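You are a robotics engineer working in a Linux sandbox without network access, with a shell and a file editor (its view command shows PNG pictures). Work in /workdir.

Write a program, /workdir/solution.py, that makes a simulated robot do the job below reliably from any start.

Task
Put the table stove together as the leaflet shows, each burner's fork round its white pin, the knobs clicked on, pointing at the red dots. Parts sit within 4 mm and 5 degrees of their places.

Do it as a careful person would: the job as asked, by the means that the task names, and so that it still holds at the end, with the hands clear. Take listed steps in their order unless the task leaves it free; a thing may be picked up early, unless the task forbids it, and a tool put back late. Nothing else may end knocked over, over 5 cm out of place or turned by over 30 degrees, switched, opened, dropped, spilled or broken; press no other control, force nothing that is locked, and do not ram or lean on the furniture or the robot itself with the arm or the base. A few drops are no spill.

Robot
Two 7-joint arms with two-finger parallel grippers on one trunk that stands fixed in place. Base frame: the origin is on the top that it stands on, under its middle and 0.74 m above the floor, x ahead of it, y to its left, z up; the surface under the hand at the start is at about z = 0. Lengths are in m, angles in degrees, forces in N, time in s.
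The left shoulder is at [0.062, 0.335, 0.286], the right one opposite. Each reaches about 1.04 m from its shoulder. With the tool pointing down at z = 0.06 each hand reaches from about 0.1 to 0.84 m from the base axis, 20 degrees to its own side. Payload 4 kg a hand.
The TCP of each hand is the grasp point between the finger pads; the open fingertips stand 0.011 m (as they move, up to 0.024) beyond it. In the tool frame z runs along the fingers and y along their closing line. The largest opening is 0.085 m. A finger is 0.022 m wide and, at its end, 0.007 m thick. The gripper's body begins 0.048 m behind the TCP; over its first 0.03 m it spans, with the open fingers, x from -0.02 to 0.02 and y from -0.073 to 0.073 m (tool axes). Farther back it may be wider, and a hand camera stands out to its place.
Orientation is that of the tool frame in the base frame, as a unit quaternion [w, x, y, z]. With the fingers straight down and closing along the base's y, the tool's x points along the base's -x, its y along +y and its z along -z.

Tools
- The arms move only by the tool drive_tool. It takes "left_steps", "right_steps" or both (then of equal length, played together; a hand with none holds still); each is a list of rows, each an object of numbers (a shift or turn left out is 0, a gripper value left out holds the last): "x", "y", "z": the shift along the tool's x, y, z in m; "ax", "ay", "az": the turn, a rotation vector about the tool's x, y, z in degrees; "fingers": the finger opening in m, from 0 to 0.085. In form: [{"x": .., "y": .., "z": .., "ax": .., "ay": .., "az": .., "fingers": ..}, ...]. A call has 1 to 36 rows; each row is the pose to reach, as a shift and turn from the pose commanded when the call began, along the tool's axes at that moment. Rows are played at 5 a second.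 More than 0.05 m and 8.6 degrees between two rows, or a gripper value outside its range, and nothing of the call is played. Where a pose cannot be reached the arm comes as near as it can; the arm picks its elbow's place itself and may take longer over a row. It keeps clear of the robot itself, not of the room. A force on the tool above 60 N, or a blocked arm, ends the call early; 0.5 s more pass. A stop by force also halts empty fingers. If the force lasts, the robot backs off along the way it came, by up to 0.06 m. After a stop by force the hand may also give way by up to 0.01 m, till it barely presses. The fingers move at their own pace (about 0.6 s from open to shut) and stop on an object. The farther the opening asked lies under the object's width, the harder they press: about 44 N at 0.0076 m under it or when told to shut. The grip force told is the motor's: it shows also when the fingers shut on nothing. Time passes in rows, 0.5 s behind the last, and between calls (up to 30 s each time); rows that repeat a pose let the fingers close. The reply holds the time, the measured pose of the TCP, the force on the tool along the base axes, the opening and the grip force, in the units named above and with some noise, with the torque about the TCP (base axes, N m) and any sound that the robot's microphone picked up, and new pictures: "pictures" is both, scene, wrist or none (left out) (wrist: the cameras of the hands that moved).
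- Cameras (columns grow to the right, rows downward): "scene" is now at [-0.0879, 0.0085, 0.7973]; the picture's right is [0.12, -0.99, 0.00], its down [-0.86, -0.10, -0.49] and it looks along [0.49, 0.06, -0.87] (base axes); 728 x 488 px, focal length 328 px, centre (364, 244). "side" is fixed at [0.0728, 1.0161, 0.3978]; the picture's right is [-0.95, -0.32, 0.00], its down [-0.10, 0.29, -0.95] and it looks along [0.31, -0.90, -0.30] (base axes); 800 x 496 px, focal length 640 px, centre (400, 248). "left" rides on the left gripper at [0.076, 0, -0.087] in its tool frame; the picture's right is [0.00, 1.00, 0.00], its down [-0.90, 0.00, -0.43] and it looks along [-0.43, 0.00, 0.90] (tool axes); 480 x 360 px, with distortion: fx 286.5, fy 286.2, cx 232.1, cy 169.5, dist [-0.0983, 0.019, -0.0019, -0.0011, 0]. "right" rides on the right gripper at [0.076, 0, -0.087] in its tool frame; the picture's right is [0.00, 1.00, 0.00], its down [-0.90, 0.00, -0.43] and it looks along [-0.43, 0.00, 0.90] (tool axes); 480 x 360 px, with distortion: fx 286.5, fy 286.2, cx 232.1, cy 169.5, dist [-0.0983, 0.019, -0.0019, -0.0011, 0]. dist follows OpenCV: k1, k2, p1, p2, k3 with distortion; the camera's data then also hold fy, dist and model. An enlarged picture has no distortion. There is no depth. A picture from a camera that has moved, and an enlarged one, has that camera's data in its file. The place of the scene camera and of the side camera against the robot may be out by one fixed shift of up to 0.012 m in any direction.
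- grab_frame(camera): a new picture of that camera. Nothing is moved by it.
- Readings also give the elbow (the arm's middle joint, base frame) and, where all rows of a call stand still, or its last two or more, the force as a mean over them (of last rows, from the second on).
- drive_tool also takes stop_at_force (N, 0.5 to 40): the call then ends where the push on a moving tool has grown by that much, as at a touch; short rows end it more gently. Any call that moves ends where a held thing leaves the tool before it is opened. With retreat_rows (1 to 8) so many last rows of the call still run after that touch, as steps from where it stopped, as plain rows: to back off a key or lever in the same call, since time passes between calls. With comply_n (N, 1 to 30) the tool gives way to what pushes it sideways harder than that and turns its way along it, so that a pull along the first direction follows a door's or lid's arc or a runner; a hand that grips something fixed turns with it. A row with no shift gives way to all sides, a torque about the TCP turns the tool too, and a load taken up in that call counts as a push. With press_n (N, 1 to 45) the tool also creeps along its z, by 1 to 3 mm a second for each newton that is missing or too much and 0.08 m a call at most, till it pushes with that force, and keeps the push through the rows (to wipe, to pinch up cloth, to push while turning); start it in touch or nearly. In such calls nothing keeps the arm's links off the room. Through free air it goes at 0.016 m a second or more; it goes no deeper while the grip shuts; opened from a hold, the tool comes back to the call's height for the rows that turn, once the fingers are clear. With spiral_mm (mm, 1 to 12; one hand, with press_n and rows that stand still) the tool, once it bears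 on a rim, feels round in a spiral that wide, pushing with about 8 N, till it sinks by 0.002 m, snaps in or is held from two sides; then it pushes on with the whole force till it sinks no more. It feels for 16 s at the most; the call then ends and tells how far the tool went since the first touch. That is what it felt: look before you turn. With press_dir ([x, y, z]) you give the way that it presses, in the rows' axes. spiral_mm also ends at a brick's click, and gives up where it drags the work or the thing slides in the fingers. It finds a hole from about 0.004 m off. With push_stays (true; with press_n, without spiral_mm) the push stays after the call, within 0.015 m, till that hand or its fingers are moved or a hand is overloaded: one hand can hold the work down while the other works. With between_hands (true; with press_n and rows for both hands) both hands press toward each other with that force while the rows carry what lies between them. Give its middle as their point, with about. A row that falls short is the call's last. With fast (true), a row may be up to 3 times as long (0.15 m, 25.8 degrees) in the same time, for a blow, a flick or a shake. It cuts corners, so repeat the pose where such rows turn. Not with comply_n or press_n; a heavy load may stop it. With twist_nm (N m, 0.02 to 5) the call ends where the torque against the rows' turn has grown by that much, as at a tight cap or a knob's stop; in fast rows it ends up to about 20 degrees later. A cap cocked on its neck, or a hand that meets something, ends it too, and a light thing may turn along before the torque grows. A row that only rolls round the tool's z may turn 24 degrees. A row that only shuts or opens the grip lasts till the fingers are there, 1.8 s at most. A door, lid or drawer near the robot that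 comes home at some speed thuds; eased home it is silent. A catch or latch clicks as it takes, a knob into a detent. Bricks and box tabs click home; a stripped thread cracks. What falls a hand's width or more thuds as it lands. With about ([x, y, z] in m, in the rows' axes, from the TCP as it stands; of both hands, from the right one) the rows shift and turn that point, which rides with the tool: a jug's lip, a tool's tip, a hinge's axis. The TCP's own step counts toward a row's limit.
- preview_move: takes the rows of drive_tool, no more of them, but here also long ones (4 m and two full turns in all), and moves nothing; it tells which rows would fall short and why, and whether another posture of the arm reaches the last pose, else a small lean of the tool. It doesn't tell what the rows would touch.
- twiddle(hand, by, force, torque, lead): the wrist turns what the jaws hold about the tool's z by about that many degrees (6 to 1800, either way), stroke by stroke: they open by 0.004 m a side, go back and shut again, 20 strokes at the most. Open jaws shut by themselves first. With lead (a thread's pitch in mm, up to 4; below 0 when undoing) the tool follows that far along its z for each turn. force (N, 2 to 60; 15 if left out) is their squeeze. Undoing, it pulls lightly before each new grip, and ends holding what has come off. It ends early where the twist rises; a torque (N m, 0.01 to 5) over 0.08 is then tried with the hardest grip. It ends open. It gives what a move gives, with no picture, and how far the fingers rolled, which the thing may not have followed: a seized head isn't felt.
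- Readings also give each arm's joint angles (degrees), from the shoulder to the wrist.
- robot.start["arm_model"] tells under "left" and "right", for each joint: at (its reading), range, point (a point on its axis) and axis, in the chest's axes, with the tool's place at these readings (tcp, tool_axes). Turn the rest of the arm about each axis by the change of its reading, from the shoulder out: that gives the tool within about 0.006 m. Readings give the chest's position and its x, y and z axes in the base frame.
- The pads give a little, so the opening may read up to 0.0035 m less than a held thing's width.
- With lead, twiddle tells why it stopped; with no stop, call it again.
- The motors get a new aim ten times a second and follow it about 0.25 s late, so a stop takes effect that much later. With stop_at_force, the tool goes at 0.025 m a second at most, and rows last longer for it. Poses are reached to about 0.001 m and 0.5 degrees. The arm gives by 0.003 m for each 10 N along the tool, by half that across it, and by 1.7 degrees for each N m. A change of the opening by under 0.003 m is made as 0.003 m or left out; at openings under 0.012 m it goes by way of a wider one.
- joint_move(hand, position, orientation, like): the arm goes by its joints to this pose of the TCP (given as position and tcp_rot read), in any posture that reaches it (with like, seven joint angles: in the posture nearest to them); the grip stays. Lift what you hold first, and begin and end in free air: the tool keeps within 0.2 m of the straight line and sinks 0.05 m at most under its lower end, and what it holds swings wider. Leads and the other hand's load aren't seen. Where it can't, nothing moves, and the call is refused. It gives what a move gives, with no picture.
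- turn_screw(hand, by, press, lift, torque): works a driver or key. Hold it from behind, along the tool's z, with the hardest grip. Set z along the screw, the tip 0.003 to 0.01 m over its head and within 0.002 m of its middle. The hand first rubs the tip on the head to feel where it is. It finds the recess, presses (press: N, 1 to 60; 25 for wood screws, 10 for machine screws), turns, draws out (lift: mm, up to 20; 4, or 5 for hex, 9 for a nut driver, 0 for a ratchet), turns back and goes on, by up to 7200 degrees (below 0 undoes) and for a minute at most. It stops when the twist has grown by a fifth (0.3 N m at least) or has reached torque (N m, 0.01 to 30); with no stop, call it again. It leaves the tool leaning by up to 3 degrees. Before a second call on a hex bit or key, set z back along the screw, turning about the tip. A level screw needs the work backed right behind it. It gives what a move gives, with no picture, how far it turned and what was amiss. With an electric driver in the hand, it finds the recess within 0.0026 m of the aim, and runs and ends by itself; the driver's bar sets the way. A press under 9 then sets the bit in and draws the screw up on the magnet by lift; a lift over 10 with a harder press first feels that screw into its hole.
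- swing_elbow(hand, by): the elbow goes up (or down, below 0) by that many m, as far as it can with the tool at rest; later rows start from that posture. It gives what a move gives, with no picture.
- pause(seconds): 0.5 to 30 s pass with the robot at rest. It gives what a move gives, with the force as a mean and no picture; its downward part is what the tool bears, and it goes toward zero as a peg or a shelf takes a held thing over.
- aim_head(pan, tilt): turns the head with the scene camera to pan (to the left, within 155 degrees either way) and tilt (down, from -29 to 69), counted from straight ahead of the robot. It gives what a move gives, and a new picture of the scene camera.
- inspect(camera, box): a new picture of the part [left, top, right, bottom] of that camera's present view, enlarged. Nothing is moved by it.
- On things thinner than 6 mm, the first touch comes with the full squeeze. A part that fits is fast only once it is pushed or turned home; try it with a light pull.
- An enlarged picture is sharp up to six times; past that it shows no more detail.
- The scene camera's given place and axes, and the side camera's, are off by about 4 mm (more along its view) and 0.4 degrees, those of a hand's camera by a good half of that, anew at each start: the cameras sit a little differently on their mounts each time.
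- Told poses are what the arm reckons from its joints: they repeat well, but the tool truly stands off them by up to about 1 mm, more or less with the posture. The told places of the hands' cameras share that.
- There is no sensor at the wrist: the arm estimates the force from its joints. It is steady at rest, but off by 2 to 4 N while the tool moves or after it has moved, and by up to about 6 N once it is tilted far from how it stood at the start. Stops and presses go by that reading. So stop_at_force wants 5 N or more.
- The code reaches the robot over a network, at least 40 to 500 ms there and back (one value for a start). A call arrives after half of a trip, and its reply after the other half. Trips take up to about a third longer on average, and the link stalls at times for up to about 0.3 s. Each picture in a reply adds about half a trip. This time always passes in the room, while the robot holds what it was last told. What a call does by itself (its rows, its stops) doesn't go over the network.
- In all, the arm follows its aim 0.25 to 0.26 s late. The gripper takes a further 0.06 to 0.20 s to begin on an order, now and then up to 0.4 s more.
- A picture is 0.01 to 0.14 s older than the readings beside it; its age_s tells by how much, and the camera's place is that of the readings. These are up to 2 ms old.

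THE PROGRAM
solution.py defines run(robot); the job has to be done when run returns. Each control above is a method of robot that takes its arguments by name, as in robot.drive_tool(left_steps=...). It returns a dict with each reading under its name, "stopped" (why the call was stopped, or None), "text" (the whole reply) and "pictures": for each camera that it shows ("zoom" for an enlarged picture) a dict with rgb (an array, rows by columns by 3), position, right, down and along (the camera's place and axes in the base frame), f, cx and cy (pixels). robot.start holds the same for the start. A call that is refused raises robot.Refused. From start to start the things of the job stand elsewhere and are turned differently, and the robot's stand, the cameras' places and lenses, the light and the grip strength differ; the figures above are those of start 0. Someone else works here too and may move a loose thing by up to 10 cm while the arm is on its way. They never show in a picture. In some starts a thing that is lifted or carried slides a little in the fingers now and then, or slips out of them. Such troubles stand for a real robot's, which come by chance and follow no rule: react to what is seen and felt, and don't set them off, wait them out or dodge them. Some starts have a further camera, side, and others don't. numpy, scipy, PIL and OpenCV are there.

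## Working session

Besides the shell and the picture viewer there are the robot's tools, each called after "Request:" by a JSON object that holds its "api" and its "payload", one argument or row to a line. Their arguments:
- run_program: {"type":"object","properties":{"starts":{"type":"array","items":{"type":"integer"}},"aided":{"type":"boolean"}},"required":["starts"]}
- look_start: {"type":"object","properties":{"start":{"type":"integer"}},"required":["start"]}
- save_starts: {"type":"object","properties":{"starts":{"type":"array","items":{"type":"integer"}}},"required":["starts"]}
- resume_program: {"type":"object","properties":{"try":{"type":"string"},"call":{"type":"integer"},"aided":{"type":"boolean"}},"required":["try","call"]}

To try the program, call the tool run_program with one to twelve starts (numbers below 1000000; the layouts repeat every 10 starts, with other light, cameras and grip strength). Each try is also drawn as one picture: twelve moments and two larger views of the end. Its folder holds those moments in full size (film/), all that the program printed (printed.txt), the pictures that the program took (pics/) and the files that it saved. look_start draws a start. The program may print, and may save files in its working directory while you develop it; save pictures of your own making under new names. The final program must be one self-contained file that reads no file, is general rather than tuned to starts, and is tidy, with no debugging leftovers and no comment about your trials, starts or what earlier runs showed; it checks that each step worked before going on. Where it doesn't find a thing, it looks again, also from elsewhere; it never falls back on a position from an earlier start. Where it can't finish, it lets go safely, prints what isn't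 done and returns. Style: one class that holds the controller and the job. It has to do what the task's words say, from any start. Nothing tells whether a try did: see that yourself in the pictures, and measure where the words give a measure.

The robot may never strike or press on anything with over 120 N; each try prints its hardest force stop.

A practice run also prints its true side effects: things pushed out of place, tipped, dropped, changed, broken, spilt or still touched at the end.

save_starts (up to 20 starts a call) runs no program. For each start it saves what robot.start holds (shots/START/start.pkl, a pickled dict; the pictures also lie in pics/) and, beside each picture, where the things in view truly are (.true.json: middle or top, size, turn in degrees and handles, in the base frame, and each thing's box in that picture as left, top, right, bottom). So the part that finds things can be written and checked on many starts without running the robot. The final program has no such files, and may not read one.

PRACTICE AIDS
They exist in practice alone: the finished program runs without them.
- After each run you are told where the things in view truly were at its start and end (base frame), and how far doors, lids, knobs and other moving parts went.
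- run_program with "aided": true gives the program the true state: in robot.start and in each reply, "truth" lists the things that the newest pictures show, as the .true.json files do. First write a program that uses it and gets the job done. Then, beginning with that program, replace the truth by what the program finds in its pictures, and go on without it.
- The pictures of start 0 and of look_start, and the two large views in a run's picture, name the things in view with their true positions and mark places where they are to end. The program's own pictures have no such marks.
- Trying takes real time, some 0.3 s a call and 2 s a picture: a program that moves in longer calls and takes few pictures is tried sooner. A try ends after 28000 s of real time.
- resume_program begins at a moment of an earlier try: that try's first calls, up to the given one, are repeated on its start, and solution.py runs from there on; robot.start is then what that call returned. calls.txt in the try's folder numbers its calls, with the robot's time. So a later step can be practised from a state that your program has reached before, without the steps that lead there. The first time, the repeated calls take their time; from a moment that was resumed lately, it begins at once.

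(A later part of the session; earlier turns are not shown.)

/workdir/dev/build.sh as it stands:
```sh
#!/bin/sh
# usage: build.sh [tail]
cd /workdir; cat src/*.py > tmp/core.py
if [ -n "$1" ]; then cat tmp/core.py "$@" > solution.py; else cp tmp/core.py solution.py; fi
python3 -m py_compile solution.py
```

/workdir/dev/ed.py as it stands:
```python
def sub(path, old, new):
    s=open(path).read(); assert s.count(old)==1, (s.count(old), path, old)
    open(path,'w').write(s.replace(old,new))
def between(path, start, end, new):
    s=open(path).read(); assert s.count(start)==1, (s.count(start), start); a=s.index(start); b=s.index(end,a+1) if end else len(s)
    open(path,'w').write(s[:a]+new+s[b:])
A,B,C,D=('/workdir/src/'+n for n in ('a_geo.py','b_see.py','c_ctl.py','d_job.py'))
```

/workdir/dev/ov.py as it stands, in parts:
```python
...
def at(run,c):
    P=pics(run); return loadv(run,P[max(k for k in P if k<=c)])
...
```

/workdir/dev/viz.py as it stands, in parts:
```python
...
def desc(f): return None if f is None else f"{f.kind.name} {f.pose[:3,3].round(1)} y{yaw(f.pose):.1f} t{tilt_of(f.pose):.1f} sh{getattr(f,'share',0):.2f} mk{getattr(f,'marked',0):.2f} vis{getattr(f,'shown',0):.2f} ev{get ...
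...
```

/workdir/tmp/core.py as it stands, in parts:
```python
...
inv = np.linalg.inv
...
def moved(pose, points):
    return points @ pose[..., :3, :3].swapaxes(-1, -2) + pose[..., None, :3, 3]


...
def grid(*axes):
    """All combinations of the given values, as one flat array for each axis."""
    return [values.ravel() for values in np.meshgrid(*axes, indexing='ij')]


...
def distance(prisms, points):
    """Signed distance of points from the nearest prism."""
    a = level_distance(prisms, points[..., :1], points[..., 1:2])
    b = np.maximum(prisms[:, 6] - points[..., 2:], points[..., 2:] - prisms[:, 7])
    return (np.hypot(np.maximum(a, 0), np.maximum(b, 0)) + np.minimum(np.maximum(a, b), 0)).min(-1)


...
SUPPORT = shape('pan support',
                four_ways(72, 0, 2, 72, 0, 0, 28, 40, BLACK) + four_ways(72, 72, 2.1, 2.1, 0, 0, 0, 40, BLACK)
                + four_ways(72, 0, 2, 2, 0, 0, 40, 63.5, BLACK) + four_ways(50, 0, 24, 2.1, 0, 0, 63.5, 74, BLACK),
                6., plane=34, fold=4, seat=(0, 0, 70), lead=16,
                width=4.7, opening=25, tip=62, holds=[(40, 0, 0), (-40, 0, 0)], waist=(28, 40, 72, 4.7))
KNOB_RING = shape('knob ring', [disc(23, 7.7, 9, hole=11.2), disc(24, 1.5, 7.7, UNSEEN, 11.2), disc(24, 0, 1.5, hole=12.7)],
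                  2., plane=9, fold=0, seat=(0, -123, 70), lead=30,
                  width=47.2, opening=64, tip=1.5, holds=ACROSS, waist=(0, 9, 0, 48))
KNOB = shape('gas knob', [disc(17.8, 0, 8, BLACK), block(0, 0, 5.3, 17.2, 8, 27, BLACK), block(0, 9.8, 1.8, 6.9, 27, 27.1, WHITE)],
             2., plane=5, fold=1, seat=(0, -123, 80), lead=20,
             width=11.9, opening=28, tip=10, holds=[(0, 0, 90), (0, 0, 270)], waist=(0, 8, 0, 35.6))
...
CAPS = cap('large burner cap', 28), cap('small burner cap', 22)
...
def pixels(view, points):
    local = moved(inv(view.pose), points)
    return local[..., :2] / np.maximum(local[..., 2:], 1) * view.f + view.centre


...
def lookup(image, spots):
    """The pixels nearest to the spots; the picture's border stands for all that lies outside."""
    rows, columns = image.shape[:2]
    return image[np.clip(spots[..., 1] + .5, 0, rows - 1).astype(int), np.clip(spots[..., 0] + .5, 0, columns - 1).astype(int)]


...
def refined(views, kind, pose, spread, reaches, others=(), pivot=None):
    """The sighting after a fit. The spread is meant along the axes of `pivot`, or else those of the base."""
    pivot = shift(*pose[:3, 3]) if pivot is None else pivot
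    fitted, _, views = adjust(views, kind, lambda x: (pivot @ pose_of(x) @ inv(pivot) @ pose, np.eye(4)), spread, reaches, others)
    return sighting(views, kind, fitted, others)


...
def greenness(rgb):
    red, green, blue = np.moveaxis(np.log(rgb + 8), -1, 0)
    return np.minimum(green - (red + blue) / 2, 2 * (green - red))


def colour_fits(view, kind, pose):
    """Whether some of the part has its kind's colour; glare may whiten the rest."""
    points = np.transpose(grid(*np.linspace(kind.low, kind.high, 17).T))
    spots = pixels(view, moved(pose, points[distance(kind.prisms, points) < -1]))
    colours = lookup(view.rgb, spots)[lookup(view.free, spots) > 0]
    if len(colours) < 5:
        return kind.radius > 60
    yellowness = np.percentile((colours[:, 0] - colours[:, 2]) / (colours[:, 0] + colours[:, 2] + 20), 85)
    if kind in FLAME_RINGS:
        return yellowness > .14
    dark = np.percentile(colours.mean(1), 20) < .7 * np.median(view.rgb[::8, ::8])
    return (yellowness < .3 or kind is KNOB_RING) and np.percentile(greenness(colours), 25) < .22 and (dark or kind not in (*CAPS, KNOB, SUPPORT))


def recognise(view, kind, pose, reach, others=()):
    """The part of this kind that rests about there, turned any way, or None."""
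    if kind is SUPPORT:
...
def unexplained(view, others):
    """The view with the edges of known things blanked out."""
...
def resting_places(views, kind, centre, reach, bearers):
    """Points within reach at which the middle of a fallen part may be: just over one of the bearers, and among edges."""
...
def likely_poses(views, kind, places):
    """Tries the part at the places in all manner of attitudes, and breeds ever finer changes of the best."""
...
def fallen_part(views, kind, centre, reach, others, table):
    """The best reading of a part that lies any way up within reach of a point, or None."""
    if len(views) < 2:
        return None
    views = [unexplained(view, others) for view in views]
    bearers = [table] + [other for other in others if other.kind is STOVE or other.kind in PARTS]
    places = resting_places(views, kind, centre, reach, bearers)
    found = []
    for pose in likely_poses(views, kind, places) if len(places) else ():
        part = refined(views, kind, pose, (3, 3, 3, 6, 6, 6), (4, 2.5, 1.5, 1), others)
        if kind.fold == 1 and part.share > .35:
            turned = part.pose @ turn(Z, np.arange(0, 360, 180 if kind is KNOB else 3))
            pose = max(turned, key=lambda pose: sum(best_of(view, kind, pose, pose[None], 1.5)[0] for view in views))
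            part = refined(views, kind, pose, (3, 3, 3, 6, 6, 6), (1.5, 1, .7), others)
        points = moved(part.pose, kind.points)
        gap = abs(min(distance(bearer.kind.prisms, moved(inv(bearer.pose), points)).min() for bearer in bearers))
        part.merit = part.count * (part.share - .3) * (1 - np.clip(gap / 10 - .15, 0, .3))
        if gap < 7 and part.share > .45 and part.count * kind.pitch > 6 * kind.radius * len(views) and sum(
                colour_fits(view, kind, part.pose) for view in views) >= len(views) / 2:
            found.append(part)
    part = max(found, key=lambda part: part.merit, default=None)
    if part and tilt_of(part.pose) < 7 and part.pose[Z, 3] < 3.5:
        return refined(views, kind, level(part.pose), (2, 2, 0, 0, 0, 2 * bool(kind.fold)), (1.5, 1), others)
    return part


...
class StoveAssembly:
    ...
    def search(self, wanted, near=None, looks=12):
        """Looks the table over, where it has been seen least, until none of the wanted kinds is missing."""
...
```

```bash
cd /workdir; cat dev/ov.py; cat > tmp/fp2.py <<'E'
import sys; sys.path.insert(0,'/workdir/dev')
from ov import *
import core
run,cs,k='020_start65',(455,460,465),SUPPORT
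L=[at(run,x) for x in cs]; S=L[-1][0]; V=[v for _,v in L]
l=[l for l in open(f'/workdir/runs/{run}/log.txt') if f'c{cs[-1]} ' in l and 'fallen_part' in l][0]; c=np.array(re.search(r'\[([^\]]*)\]',l)[1].split(),float)
others=[S.stove]+S.room+S.parts; U=[unexplained(v,others) for v in V]; B=[S.table,S.stove]+S.parts
pl=resting_places(U,k,c,115,B); R=likely_poses(U,k,pl)
f=max((refined(U,k,p,(3,3,3,6,6,6),(4,2.5,1.5,1),others) for p in R[:8]),key=lambda f:f.evidence)
print(desc(f),f.count,f.count*k.pitch,6*k.radius*3)
for view in U:
    points = np.transpose(grid(*np.linspace(k.low, k.high, 17).T))
    spots = pixels(view, moved(f.pose, points[distance(k.prisms, points) < -1]))
    colours = lookup(view.rgb, spots)[lookup(view.free, spots) > 0]
    print(len(colours), colour_fits(view,k,f.pose), colours.mean(0) if len(colours) else 0, np.median(view.rgb[::8,::8]), np.percentile(greenness(colours),25) if len(colours) else 0)
E
OMP_NUM_THREADS=1 python3 tmp/fp2.py
```

```text
# usage: ov.py run cols width crop  call[:part-substring] ...
import sys; sys.path.insert(0,'/workdir/dev')
from viz import *
import re
def pics(run):
    return {int(m[1]):int(m[2]) for m in re.finditer(r' c(\d+) +look \w+ (\d+)',open(f'/workdir/runs/{run}/log.txt').read())}
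def at(run,c):
    P=pics(run); return loadv(run,P[max(k for k in P if k<=c)])
if __name__=='__main__':
    run,cols,w,crop=sys.argv[1],*map(int,sys.argv[2:5]); ims=[]
    for a in sys.argv[5:]:
        c,_,name=a.partition(":"); r,_,c=c.rpartition("@"); S,v=at(run+r,int(c)); T=things_of(S)
        if name:
            tool=S.d['tool']; sel=sorted([t for t in T if name.replace('_',' ') in t.kind.name],key=lambda t:length(t.pose[:3,3]-tool[:3,3]))[:1]
            print(a,desc(sighting([v],sel[0].kind,sel[0].pose)))
            ims.append(draw(v,sel,max(3,round(w/crop/2)) if crop else 3,crop=crop*max(3,round(w/crop/2)) if crop else None,gain=1.8))
        else: ims.append(draw(v,T+[S.stove],2))
    show(ims,cols,w)
pan support [375.6 431.    0.6] y-133.2 t0.1 sh0.94 mk0.00 vis1.00 ev2328 791 4746.0 1333.8
40 False [2.6 9.1 3.4] 80.0 0.36353528
40 True [14.  15.3 12.6] 58.0 -0.10397363
38 False [ 6.2 12.1  7.4] 63.0 0.32548374
```

```bash
cd /workdir; python3 - <<'E'
import sys; sys.path.insert(0,'dev')
from ed import *
sub(B,"""    dark = np.percentile(colours.mean(1), 20) < .7 * np.median(view.rgb[::8, ::8])
    return (yellowness < .3 or kind is KNOB_RING) and np.percentile(greenness(colours), 25) < .22 and (dark or kind not in (*CAPS, KNOB, SUPPORT))
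""","""    dark = np.percentile(colours.mean(1), 20) < .7 * np.median(view.rgb[::8, ::8])
    if kind is SUPPORT:  # its thin bars take on the colour behind them
        return dark
    green = np.percentile(greenness(colours), 25) > .22
    return not green and (yellowness < .3 or kind is KNOB_RING) and (dark or kind not in (*CAPS, KNOB))
""")
sub(B,"""        gap = abs(min(distance(bearer.kind.prisms, moved(inv(bearer.pose), points)).min() for bearer in bearers))
        part.merit = part.count * (part.share - .3) * (1 - np.clip(gap / 10 - .15, 0, .3))
        if gap < 7 and""","""        gap = min(distance(bearer.kind.prisms, moved(inv(bearer.pose), points)).min() for bearer in bearers)
        part.merit = part.count * (part.share - .3) * (1 - np.clip(abs(gap) / 10 - .15, 0, .3))
        if -6 - kind.radius / 10 < gap < 7 and""")
E
dev/build.sh dev/log.py; OMP_NUM_THREADS=1 timeout 550 python3 dev/rf.py 'pan' 020_start63 020_start65
```

```text
020_start63 98 drip pan true (0, 8) | now T0 s0.76 e0.5 | was s0.76 T0  30s
020_start63 163 drip pan true (42, 48) | now T41 s0.73 e1.7 | was s0.73 T41  27s
020_start65 465 pan support true (0, 37) | now T0 s0.95 e0.7 | was s0.45 T7  32s
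```

Request:
{"api": "run_program", "payload": {
  "starts": [100,101,102,103,104,105,106,107,108,109],
  "aided": true
}}

```text
start 100: the program ran to its end; ended at 863 s after 454 calls; force stops 0; side effects: none; picture: runs/021_start100/film.png
truly, at the start (base frame, m): table stove middle [0.329, -0.001, 0.057], turned 6.0 degrees; drip pan middle [0.231, 0.308, 0.008], turned -85.0 degrees; large burner middle [0.277, 0.467, 0.016], turned 70.0 degrees; large flame ring middle [0.225, 0.195, 0.01], turned 0.0 degrees; large burner cap middle [0.654, 0.468, 0.008], turned 35.0 degrees; pan support middle [0.458, 0.378, 0.037], turned -94.0 degrees; knob ring middle [0.406, 0.2, 0.005], turned -119.0 degrees; drip pan middle [0.281, -0.242, 0.008], turned -83.0 degrees; small burner middle [0.316, -0.397, 0.016], turned 77.0 degrees; small flame ring middle [0.164, -0.405, 0.01], turned -90.0 degrees; small burner cap middle [0.574, -0.46, 0.008], turned -75.0 degrees; pan support middle [0.582, -0.305, 0.037], turned 3.0 degrees; knob ring middle [0.402, -0.315, 0.005], turned -83.0 degrees; gas knob middle [0.195, 0.47, 0.014], turned -130.0 degrees; gas knob middle [0.39, -0.452, 0.014], turned 48.0 degrees; leaflet middle [0.685, 0.049, 0.133], turned -92.0 degrees
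truly, at the end (base frame, m): table stove middle [0.329, -0.001, 0.057], turned 6.0 degrees; drip pan middle [0.408, 0.043, 0.078], turned 162.0 degrees; large burner middle [0.225, 0.028, 0.092], turned 6.0 degrees; large flame ring middle [0.226, 0.022, 0.11], turned 17.0 degrees; large burner cap middle [0.225, 0.022, 0.12], turned -34.0 degrees; pan support middle [0.409, 0.042, 0.107], turned -84.0 degrees; knob ring middle [0.239, -0.1, 0.075], turned 128.0 degrees; drip pan middle [0.225, 0.023, 0.078], turned -47.0 degrees; small burner middle [0.408, 0.049, 0.092], turned 6.0 degrees; small flame ring middle [0.408, 0.043, 0.11], turned -174.0 degrees; small burner cap middle [0.409, 0.043, 0.12], turned -8.0 degrees; pan support middle [0.225, 0.022, 0.107], turned 6.0 degrees; knob ring middle [0.421, -0.08, 0.075], turned -77.0 degrees; gas knob middle [0.421, -0.079, 0.093], turned 6.0 degrees; gas knob middle [0.239, -0.1, 0.093], turned 6.0 degrees
The stove is put together.
real 1038 pics 121

start 101: the program ran to its end; ended at 1158 s after 500 calls; force stops 0; side effects: none; picture: runs/021_start101/film.png
truly, at the start (base frame, m): table stove middle [0.347, -0.265, 0.057], turned -87.0 degrees; drip pan middle [0.286, 0.056, 0.008], turned -81.0 degrees; large burner middle [0.187, 0.191, 0.016], turned 63.0 degrees; large flame ring middle [0.382, 0.254, 0.01], turned 45.0 degrees; large burner cap middle [0.278, 0.335, 0.008], turned -89.0 degrees; pan support middle [0.478, 0.077, 0.037], turned 26.0 degrees; knob ring middle [0.39, 0.345, 0.005], turned 83.0 degrees; drip pan middle [0.167, -0.585, 0.008], turned -12.0 degrees; small burner middle [0.3, -0.595, 0.016], turned -174.0 degrees; small flame ring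 middle [0.217, -0.72, 0.01], turned -168.0 degrees; small burner cap middle [0.465, -0.793, 0.008], turned -72.0 degrees; pan support middle [0.502, -0.597, 0.037], turned -26.0 degrees; knob ring middle [0.646, -0.699, 0.005], turned 90.0 degrees; gas knob middle [0.292, 0.222, 0.014], turned -59.0 degrees; gas knob middle [0.314, -0.74, 0.014], turned 25.0 degrees; leaflet middle [0.704, -0.205, 0.133], turned -88.0 degrees
truly, at the end (base frame, m): table stove middle [0.347, -0.265, 0.057], turned -87.0 degrees; drip pan middle [0.377, -0.163, 0.078], turned -139.0 degrees; large burner middle [0.383, -0.161, 0.092], turned -87.0 degrees; large flame ring middle [0.377, -0.162, 0.11], turned 10.0 degrees; large burner cap middle [0.377, -0.162, 0.12], turned -146.0 degrees; pan support middle [0.387, -0.346, 0.107], turned -87.0 degrees; knob ring middle [0.263, -0.352, 0.075], turned 100.0 degrees; drip pan middle [0.386, -0.345, 0.078], turned 64.0 degrees; small burner middle [0.391, -0.346, 0.092], turned -88.0 degrees; small flame ring middle [0.385, -0.346, 0.11], turned -90.0 degrees; small burner cap middle [0.385, -0.346, 0.12], turned -24.0 degrees; pan support middle [0.377, -0.162, 0.107], turned -87.0 degrees; knob ring middle [0.255, -0.168, 0.075], turned 153.0 degrees; gas knob middle [0.263, -0.352, 0.093], turned -88.0 degrees; gas knob middle [0.254, -0.168, 0.093], turned -88.0 degrees
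The stove is put together.
real 1171 pics 137

start 102: the program ran to its end; ended at 893 s after 422 calls; force stops 0; side effects: none; picture: runs/021_start102/film.png
truly, at the start (base frame, m): table stove middle [0.318, -0.049, 0.057], turned -180.0 degrees; drip pan middle [0.223, 0.314, 0.008], turned -25.0 degrees; large burner middle [0.206, 0.486, 0.016], turned -155.0 degrees; large flame ring middle [0.459, 0.39, 0.01], turned 69.0 degrees; large burner cap middle [0.635, 0.355, 0.008], turned 147.0 degrees; pan support middle [0.484, 0.194, 0.037], turned 103.0 degrees; knob ring middle [0.65, 0.537, 0.005], turned 147.0 degrees; drip pan middle [0.197, -0.288, 0.008], turned 86.0 degrees; small burner middle [0.126, -0.439, 0.016], turned 160.0 degrees; small flame ring middle [0.424, -0.498, 0.01], turned 118.0 degrees; small burner cap middle [0.405, -0.427, 0.008], turned 90.0 degrees; pan support middle [0.494, -0.301, 0.037], turned -93.0 degrees; knob ring middle [0.646, -0.475, 0.005], turned -76.0 degrees; gas knob middle [0.436, 0.545, 0.014], turned 32.0 degrees; gas knob middle [0.322, -0.412, 0.014], turned -111.0 degrees; leaflet middle [0.705, -0.027, 0.133], turned -89.0 degrees
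truly, at the end (base frame, m): table stove middle [0.318, -0.049, 0.057], turned -180.0 degrees; drip pan middle [0.419, -0.084, 0.078], turned -176.0 degrees; large burner middle [0.419, -0.089, 0.092], turned 178.0 degrees; large flame ring middle [0.42, -0.082, 0.11], turned 7.0 degrees; large burner cap middle [0.421, -0.082, 0.12], turned 119.0 degrees; pan support middle [0.235, -0.083, 0.107], turned -90.0 degrees; knob ring middle [0.234, 0.039, 0.075], turned 73.0 degrees; drip pan middle [0.235, -0.084, 0.078], turned 41.0 degrees; small burner middle [0.235, -0.089, 0.092], turned -178.0 degrees; small flame ring middle [0.235, -0.084, 0.11], turned -154.0 degrees; small burner cap middle [0.235, -0.083, 0.12], turned 165.0 degrees; pan support middle [0.419, -0.084, 0.107], turned -90.0 degrees; knob ring middle [0.419, 0.04, 0.075], turned -2.0 degrees; gas knob middle [0.419, 0.039, 0.093], turned 180.0 degrees; gas knob middle [0.235, 0.039, 0.093], turned -180.0 degrees
The stove is put together.
real 920 pics 117

start 103: the program ran to its end; ended at 665 s after 387 calls; force stops 0; side effects: none; picture: runs/021_start103/film.png
truly, at the start (base frame, m): table stove middle [0.356, -0.26, 0.057], turned -90.0 degrees; drip pan middle [0.198, 0.03, 0.008], turned -97.0 degrees; large burner middle [0.218, 0.158, 0.016], turned -158.0 degrees; large flame ring middle [0.415, 0.345, 0.01], turned 133.0 degrees; large burner cap middle [0.17, 0.302, 0.008], turned 100.0 degrees; pan support middle [0.501, 0.041, 0.037], turned -10.0 degrees; knob ring middle [0.35, 0.053, 0.005], turned -147.0 degrees; drip pan middle [0.29, -0.55, 0.008], turned -90.0 degrees; small burner middle [0.102, -0.595, 0.016], turned 159.0 degrees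; small flame ring middle [0.16, -0.391, 0.01], turned 150.0 degrees; small burner cap middle [0.358, -0.777, 0.008], turned 149.0 degrees; pan support middle [0.452, -0.555, 0.037], turned -92.0 degrees; knob ring middle [0.509, -0.716, 0.005], turned 92.0 degrees; gas knob middle [0.305, 0.334, 0.014], turned -93.0 degrees; gas knob middle [0.226, -0.72, 0.014], turned -6.0 degrees; leaflet middle [0.706, -0.351, 0.133], turned -90.0 degrees
truly, at the end (base frame, m): table stove middle [0.356, -0.26, 0.057], turned -90.0 degrees; drip pan middle [0.391, -0.344, 0.078], turned -21.0 degrees; large burner middle [0.396, -0.159, 0.092], turned -90.0 degrees; large flame ring middle [0.391, -0.159, 0.11], turned 88.0 degrees; large burner cap middle [0.392, -0.159, 0.12], turned 129.0 degrees; pan support middle [0.392, -0.344, 0.107], turned -180.0 degrees; knob ring middle [0.267, -0.16, 0.075], turned -163.0 degrees; drip pan middle [0.391, -0.159, 0.078], turned 104.0 degrees; small burner middle [0.396, -0.343, 0.092], turned -90.0 degrees; small flame ring middle [0.391, -0.342, 0.11], turned 105.0 degrees; small burner cap middle [0.392, -0.342, 0.12], turned -151.0 degrees; pan support middle [0.39, -0.159, 0.107], turned 0.0 degrees; knob ring middle [0.269, -0.343, 0.075], turned 121.0 degrees; gas knob middle [0.268, -0.343, 0.093], turned -90.0 degrees; gas knob middle [0.268, -0.159, 0.093], turned -90.0 degrees
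The stove is put together.
real 734 pics 110

start 104: the program ran to its end; ended at 1018 s after 485 calls; force stops 0; side effects: none; picture: runs/021_start104/film.png
truly, at the start (base frame, m): table stove middle [0.334, 0.036, 0.057], turned -25.0 degrees; drip pan middle [0.262, 0.338, 0.008], turned -100.0 degrees; large burner middle [0.146, 0.478, 0.016], turned 36.0 degrees; large flame ring middle [0.57, 0.563, 0.01], turned 7.0 degrees; large burner cap middle [0.292, 0.479, 0.008], turned 160.0 degrees; pan support middle [0.475, 0.363, 0.037], turned -76.0 degrees; knob ring middle [0.441, 0.638, 0.005], turned 5.0 degrees; drip pan middle [0.216, -0.259, 0.008], turned -88.0 degrees; small burner middle [0.25, -0.398, 0.016], turned -56.0 degrees; small flame ring middle [0.552, -0.502, 0.01], turned -7.0 degrees; small burner cap middle [0.623, -0.319, 0.008], turned 44.0 degrees; pan support middle [0.466, -0.31, 0.037], turned 0.0 degrees; knob ring middle [0.614, -0.419, 0.005], turned 31.0 degrees; gas knob middle [0.206, 0.565, 0.014], turned 77.0 degrees; gas knob middle [0.182, -0.499, 0.014], turned 135.0 degrees; leaflet middle [0.683, -0.008, 0.133], turned -89.0 degrees
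truly, at the end (base frame, m): table stove middle [0.334, 0.036, 0.057], turned -25.0 degrees; drip pan middle [0.257, 0.11, 0.078], turned -81.0 degrees; large burner middle [0.26, 0.115, 0.092], turned -24.0 degrees; large flame ring middle [0.257, 0.11, 0.11], turned -92.0 degrees; large burner cap middle [0.258, 0.109, 0.12], turned 75.0 degrees; pan support middle [0.425, 0.033, 0.107], turned -115.0 degrees; knob ring middle [0.206, -0.002, 0.075], turned -135.0 degrees; drip pan middle [0.424, 0.034, 0.078], turned 17.0 degrees; small burner middle [0.428, 0.039, 0.092], turned -25.0 degrees; small flame ring middle [0.425, 0.034, 0.11], turned 59.0 degrees; small burner cap middle [0.426, 0.034, 0.12], turned 94.0 degrees; pan support middle [0.257, 0.11, 0.107], turned -25.0 degrees; knob ring middle [0.373, -0.078, 0.075], turned 81.0 degrees; gas knob middle [0.206, -0.002, 0.093], turned -25.0 degrees; gas knob middle [0.373, -0.078, 0.093], turned -25.0 degrees
The stove is put together.
real 1033 pics 126

start 105: the program ran to its end; ended at 719 s after 379 calls; force stops 0; side effects: none; picture: runs/021_start105/film.png
truly, at the start (base frame, m): table stove middle [0.302, 0.043, 0.057], turned 175.0 degrees; drip pan middle [0.211, 0.324, 0.008], turned 6.0 degrees; large burner middle [0.114, 0.523, 0.016], turned -135.0 degrees; large flame ring middle [0.366, 0.504, 0.01], turned -104.0 degrees; large burner cap middle [0.645, 0.424, 0.008], turned 118.0 degrees; pan support middle [0.465, 0.337, 0.037], turned -102.0 degrees; knob ring middle [0.587, 0.605, 0.005], turned -151.0 degrees; drip pan middle [0.291, -0.232, 0.008], turned -149.0 degrees; small burner middle [0.202, -0.371, 0.016], turned -56.0 degrees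; small flame ring middle [0.376, -0.385, 0.01], turned 135.0 degrees; small burner cap middle [0.481, -0.461, 0.008], turned 150.0 degrees; pan support middle [0.527, -0.287, 0.037], turned -68.0 degrees; knob ring middle [0.204, -0.462, 0.005], turned 15.0 degrees; gas knob middle [0.248, 0.527, 0.014], turned -101.0 degrees; gas knob middle [0.33, -0.477, 0.014], turned 33.0 degrees; leaflet middle [0.677, 0.083, 0.133], turned -93.0 degrees
truly, at the end (base frame, m): table stove middle [0.302, 0.043, 0.057], turned 175.0 degrees; drip pan middle [0.401, -0.001, 0.078], turned -118.0 degrees; large burner middle [0.4, -0.007, 0.092], turned 176.0 degrees; large flame ring middle [0.4, -0.002, 0.11], turned 176.0 degrees; large burner cap middle [0.4, -0.002, 0.12], turned 52.0 degrees; pan support middle [0.218, 0.015, 0.107], turned 175.0 degrees; knob ring middle [0.411, 0.122, 0.075], turned 108.0 degrees; drip pan middle [0.217, 0.015, 0.078], turned 132.0 degrees; small burner middle [0.217, 0.01, 0.092], turned 174.0 degrees; small flame ring middle [0.217, 0.015, 0.11], turned -140.0 degrees; small burner cap middle [0.217, 0.016, 0.12], turned -125.0 degrees; pan support middle [0.4, -0.001, 0.107], turned -5.0 degrees; knob ring middle [0.227, 0.137, 0.075], turned 100.0 degrees; gas knob middle [0.227, 0.138, 0.093], turned 175.0 degrees; gas knob middle [0.411, 0.121, 0.093], turned 175.0 degrees
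The stove is put together.
real 677 pics 107

start 106: the program ran to its end; ended at 775 s after 393 calls; force stops 0; side effects: none; picture: runs/021_start106/film.png
truly, at the start (base frame, m): table stove middle [0.316, -0.276, 0.057], turned -93.0 degrees; drip pan middle [0.2, 0.034, 0.008], turned 62.0 degrees; large burner middle [0.039, 0.126, 0.016], turned 150.0 degrees; large flame ring middle [0.057, -0.115, 0.01], turned 131.0 degrees; large burner cap middle [0.286, 0.276, 0.008], turned 107.0 degrees; pan support middle [0.592, 0.15, 0.037], turned -122.0 degrees; knob ring middle [0.339, 0.179, 0.005], turned -54.0 degrees; drip pan middle [0.249, -0.571, 0.008], turned -84.0 degrees; small burner middle [0.13, -0.701, 0.016], turned 174.0 degrees; small flame ring middle [0.366, -0.836, 0.01], turned 153.0 degrees; small burner cap middle [0.229, -0.825, 0.008], turned -75.0 degrees; pan support middle [0.533, -0.645, 0.037], turned -170.0 degrees; knob ring middle [0.564, -0.793, 0.005], turned -116.0 degrees; gas knob middle [0.155, 0.204, 0.014], turned -14.0 degrees; gas knob middle [0.247, -0.72, 0.014], turned 95.0 degrees; leaflet middle [0.606, -0.272, 0.133], turned -91.0 degrees
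truly, at the end (base frame, m): table stove middle [0.316, -0.276, 0.057], turned -93.0 degrees; drip pan middle [0.356, -0.178, 0.078], turned -14.0 degrees; large burner middle [0.362, -0.177, 0.092], turned -93.0 degrees; large flame ring middle [0.356, -0.177, 0.11], turned 174.0 degrees; large burner cap middle [0.356, -0.177, 0.12], turned 60.0 degrees; pan support middle [0.347, -0.361, 0.107], turned 87.0 degrees; knob ring middle [0.233, -0.17, 0.075], turned 49.0 degrees; drip pan middle [0.347, -0.361, 0.078], turned -40.0 degrees; small burner middle [0.352, -0.36, 0.092], turned -93.0 degrees; small flame ring middle [0.347, -0.36, 0.11], turned -149.0 degrees; small burner cap middle [0.348, -0.361, 0.12], turned -3.0 degrees; pan support middle [0.356, -0.176, 0.107], turned -3.0 degrees; knob ring middle [0.225, -0.355, 0.075], turned 151.0 degrees; gas knob middle [0.224, -0.355, 0.093], turned -92.0 degrees; gas knob middle [0.233, -0.171, 0.093], turned -92.0 degrees
The stove is put together.
real 805 pics 113

start 107: the program ran to its end; ended at 1073 s after 548 calls; force stops 0; side effects: none; picture: runs/021_start107/film.png
truly, at the start (base frame, m): table stove middle [0.254, -0.296, 0.057], turned 93.0 degrees; drip pan middle [0.188, 0.041, 0.008], turned 40.0 degrees; large burner middle [0.095, 0.185, 0.016], turned -67.0 degrees; large flame ring middle [0.606, 0.115, 0.01], turned -8.0 degrees; large burner cap middle [0.371, 0.261, 0.008], turned 150.0 degrees; pan support middle [0.387, 0.021, 0.037], turned -100.0 degrees; knob ring middle [0.439, 0.18, 0.005], turned 170.0 degrees; drip pan middle [0.062, -0.603, 0.008], turned 160.0 degrees; small burner middle [0.261, -0.739, 0.016], turned 18.0 degrees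; small flame ring middle [0.257, -0.593, 0.01], turned -34.0 degrees; small burner cap middle [0.476, -0.789, 0.008], turned 114.0 degrees; pan support middle [0.416, -0.618, 0.037], turned 173.0 degrees; knob ring middle [0.454, -0.879, 0.005], turned -129.0 degrees; gas knob middle [0.175, 0.189, 0.014], turned 111.0 degrees; gas knob middle [0.269, -0.844, 0.014], turned 165.0 degrees; leaflet middle [0.634, -0.305, 0.133], turned -88.0 degrees
truly, at the end (base frame, m): table stove middle [0.254, -0.296, 0.057], turned 93.0 degrees; drip pan middle [0.224, -0.399, 0.078], turned 30.0 degrees; large burner middle [0.219, -0.399, 0.092], turned 92.0 degrees; large flame ring middle [0.225, -0.399, 0.11], turned -105.0 degrees; large burner cap middle [0.224, -0.398, 0.12], turned 153.0 degrees; pan support middle [0.224, -0.398, 0.107], turned -178.0 degrees; knob ring middle [0.347, -0.393, 0.075], turned 113.0 degrees; drip pan middle [0.216, -0.215, 0.078], turned 178.0 degrees; small burner middle [0.21, -0.215, 0.092], turned 93.0 degrees; small flame ring middle [0.216, -0.215, 0.11], turned 43.0 degrees; small burner cap middle [0.216, -0.214, 0.12], turned 53.0 degrees; pan support middle [0.216, -0.215, 0.107], turned -178.0 degrees; knob ring middle [0.339, -0.209, 0.075], turned -53.0 degrees; gas knob middle [0.347, -0.393, 0.093], turned 92.0 degrees; gas knob middle [0.339, -0.209, 0.093], turned 92.0 degrees
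The stove is put together.
real 1103 pics 145

start 108: the program ran to its end; ended at 940 s after 492 calls; force stops 0; side effects: none; picture: runs/021_start108/film.png
truly, at the start (base frame, m): table stove middle [0.353, -0.069, 0.057], turned -89.0 degrees; drip pan middle [0.096, 0.172, 0.008], turned -169.0 degrees; large burner middle [0.174, 0.441, 0.016], turned 64.0 degrees; large flame ring middle [0.383, 0.536, 0.01], turned -87.0 degrees; large burner cap middle [0.468, 0.421, 0.008], turned -88.0 degrees; pan support middle [0.486, 0.277, 0.037], turned 84.0 degrees; knob ring middle [0.283, 0.349, 0.005], turned -26.0 degrees; drip pan middle [0.383, -0.368, 0.008], turned -78.0 degrees; small burner middle [0.135, -0.516, 0.016], turned 83.0 degrees; small flame ring middle [0.181, -0.379, 0.01], turned 9.0 degrees; small burner cap middle [0.392, -0.571, 0.008], turned -180.0 degrees; pan support middle [0.608, -0.381, 0.037], turned 145.0 degrees; knob ring middle [0.525, -0.604, 0.005], turned 173.0 degrees; gas knob middle [0.258, 0.427, 0.014], turned -10.0 degrees; gas knob middle [0.24, -0.549, 0.014], turned -137.0 degrees; leaflet middle [0.71, -0.005, 0.133], turned -89.0 degrees
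truly, at the end (base frame, m): table stove middle [0.353, -0.069, 0.057], turned -89.0 degrees; drip pan middle [0.389, -0.152, 0.078], turned -77.0 degrees; large burner middle [0.392, 0.032, 0.092], turned -89.0 degrees; large flame ring middle [0.387, 0.032, 0.11], turned -161.0 degrees; large burner cap middle [0.388, 0.032, 0.12], turned -132.0 degrees; pan support middle [0.39, -0.152, 0.107], turned -89.0 degrees; knob ring middle [0.265, -0.153, 0.075], turned -89.0 degrees; drip pan middle [0.387, 0.033, 0.078], turned 116.0 degrees; small burner middle [0.395, -0.152, 0.092], turned -89.0 degrees; small flame ring middle [0.39, -0.151, 0.11], turned 152.0 degrees; small burner cap middle [0.389, -0.15, 0.12], turned -118.0 degrees; pan support middle [0.388, 0.033, 0.107], turned -89.0 degrees; knob ring middle [0.265, 0.032, 0.075], turned -135.0 degrees; gas knob middle [0.266, -0.152, 0.093], turned -89.0 degrees; gas knob middle [0.264, 0.032, 0.093], turned -89.0 degrees
The stove is put together.
real 1115 pics 133

start 109: the program ran to its end; ended at 803 s after 416 calls; force stops 0; side effects: none; picture: runs/021_start109/film.png
truly, at the start (base frame, m): table stove middle [0.295, -0.242, 0.057], turned -90.0 degrees; drip pan middle [0.193, 0.072, 0.008], turned -55.0 degrees; large burner middle [0.027, 0.202, 0.016], turned 157.0 degrees; large flame ring middle [0.25, 0.226, 0.01], turned 165.0 degrees; large burner cap middle [0.529, 0.095, 0.008], turned 76.0 degrees; pan support middle [0.379, 0.09, 0.037], turned 2.0 degrees; knob ring middle [0.389, 0.282, 0.005], turned 149.0 degrees; drip pan middle [0.044, -0.505, 0.008], turned 85.0 degrees; small burner middle [0.02, -0.727, 0.016], turned 14.0 degrees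; small flame ring middle [0.446, -0.673, 0.01], turned 9.0 degrees; small burner cap middle [0.262, -0.697, 0.008], turned 146.0 degrees; pan support middle [0.351, -0.536, 0.037], turned -90.0 degrees; knob ring middle [0.497, -0.516, 0.005], turned 13.0 degrees; gas knob middle [0.22, 0.374, 0.014], turned 162.0 degrees; gas knob middle [0.116, -0.826, 0.014], turned 148.0 degrees; leaflet middle [0.583, -0.232, 0.133], turned -91.0 degrees
truly, at the end (base frame, m): table stove middle [0.295, -0.242, 0.057], turned -90.0 degrees; drip pan middle [0.33, -0.142, 0.078], turned -114.0 degrees; large burner middle [0.336, -0.142, 0.092], turned -90.0 degrees; large flame ring middle [0.331, -0.141, 0.11], turned 120.0 degrees; large burner cap middle [0.331, -0.141, 0.12], turned 61.0 degrees; pan support middle [0.331, -0.325, 0.107], turned -180.0 degrees; knob ring middle [0.207, -0.325, 0.075], turned 150.0 degrees; drip pan middle [0.33, -0.326, 0.078], turned 73.0 degrees; small burner middle [0.335, -0.325, 0.092], turned -90.0 degrees; small flame ring middle [0.33, -0.325, 0.11], turned 54.0 degrees; small burner cap middle [0.33, -0.326, 0.12], turned -153.0 degrees; pan support middle [0.331, -0.141, 0.107], turned -180.0 degrees; knob ring middle [0.206, -0.142, 0.075], turned 88.0 degrees; gas knob middle [0.207, -0.325, 0.093], turned -91.0 degrees; gas knob middle [0.207, -0.141, 0.093], turned -90.0 degrees
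The stove is put together.
real 764 pics 115
```

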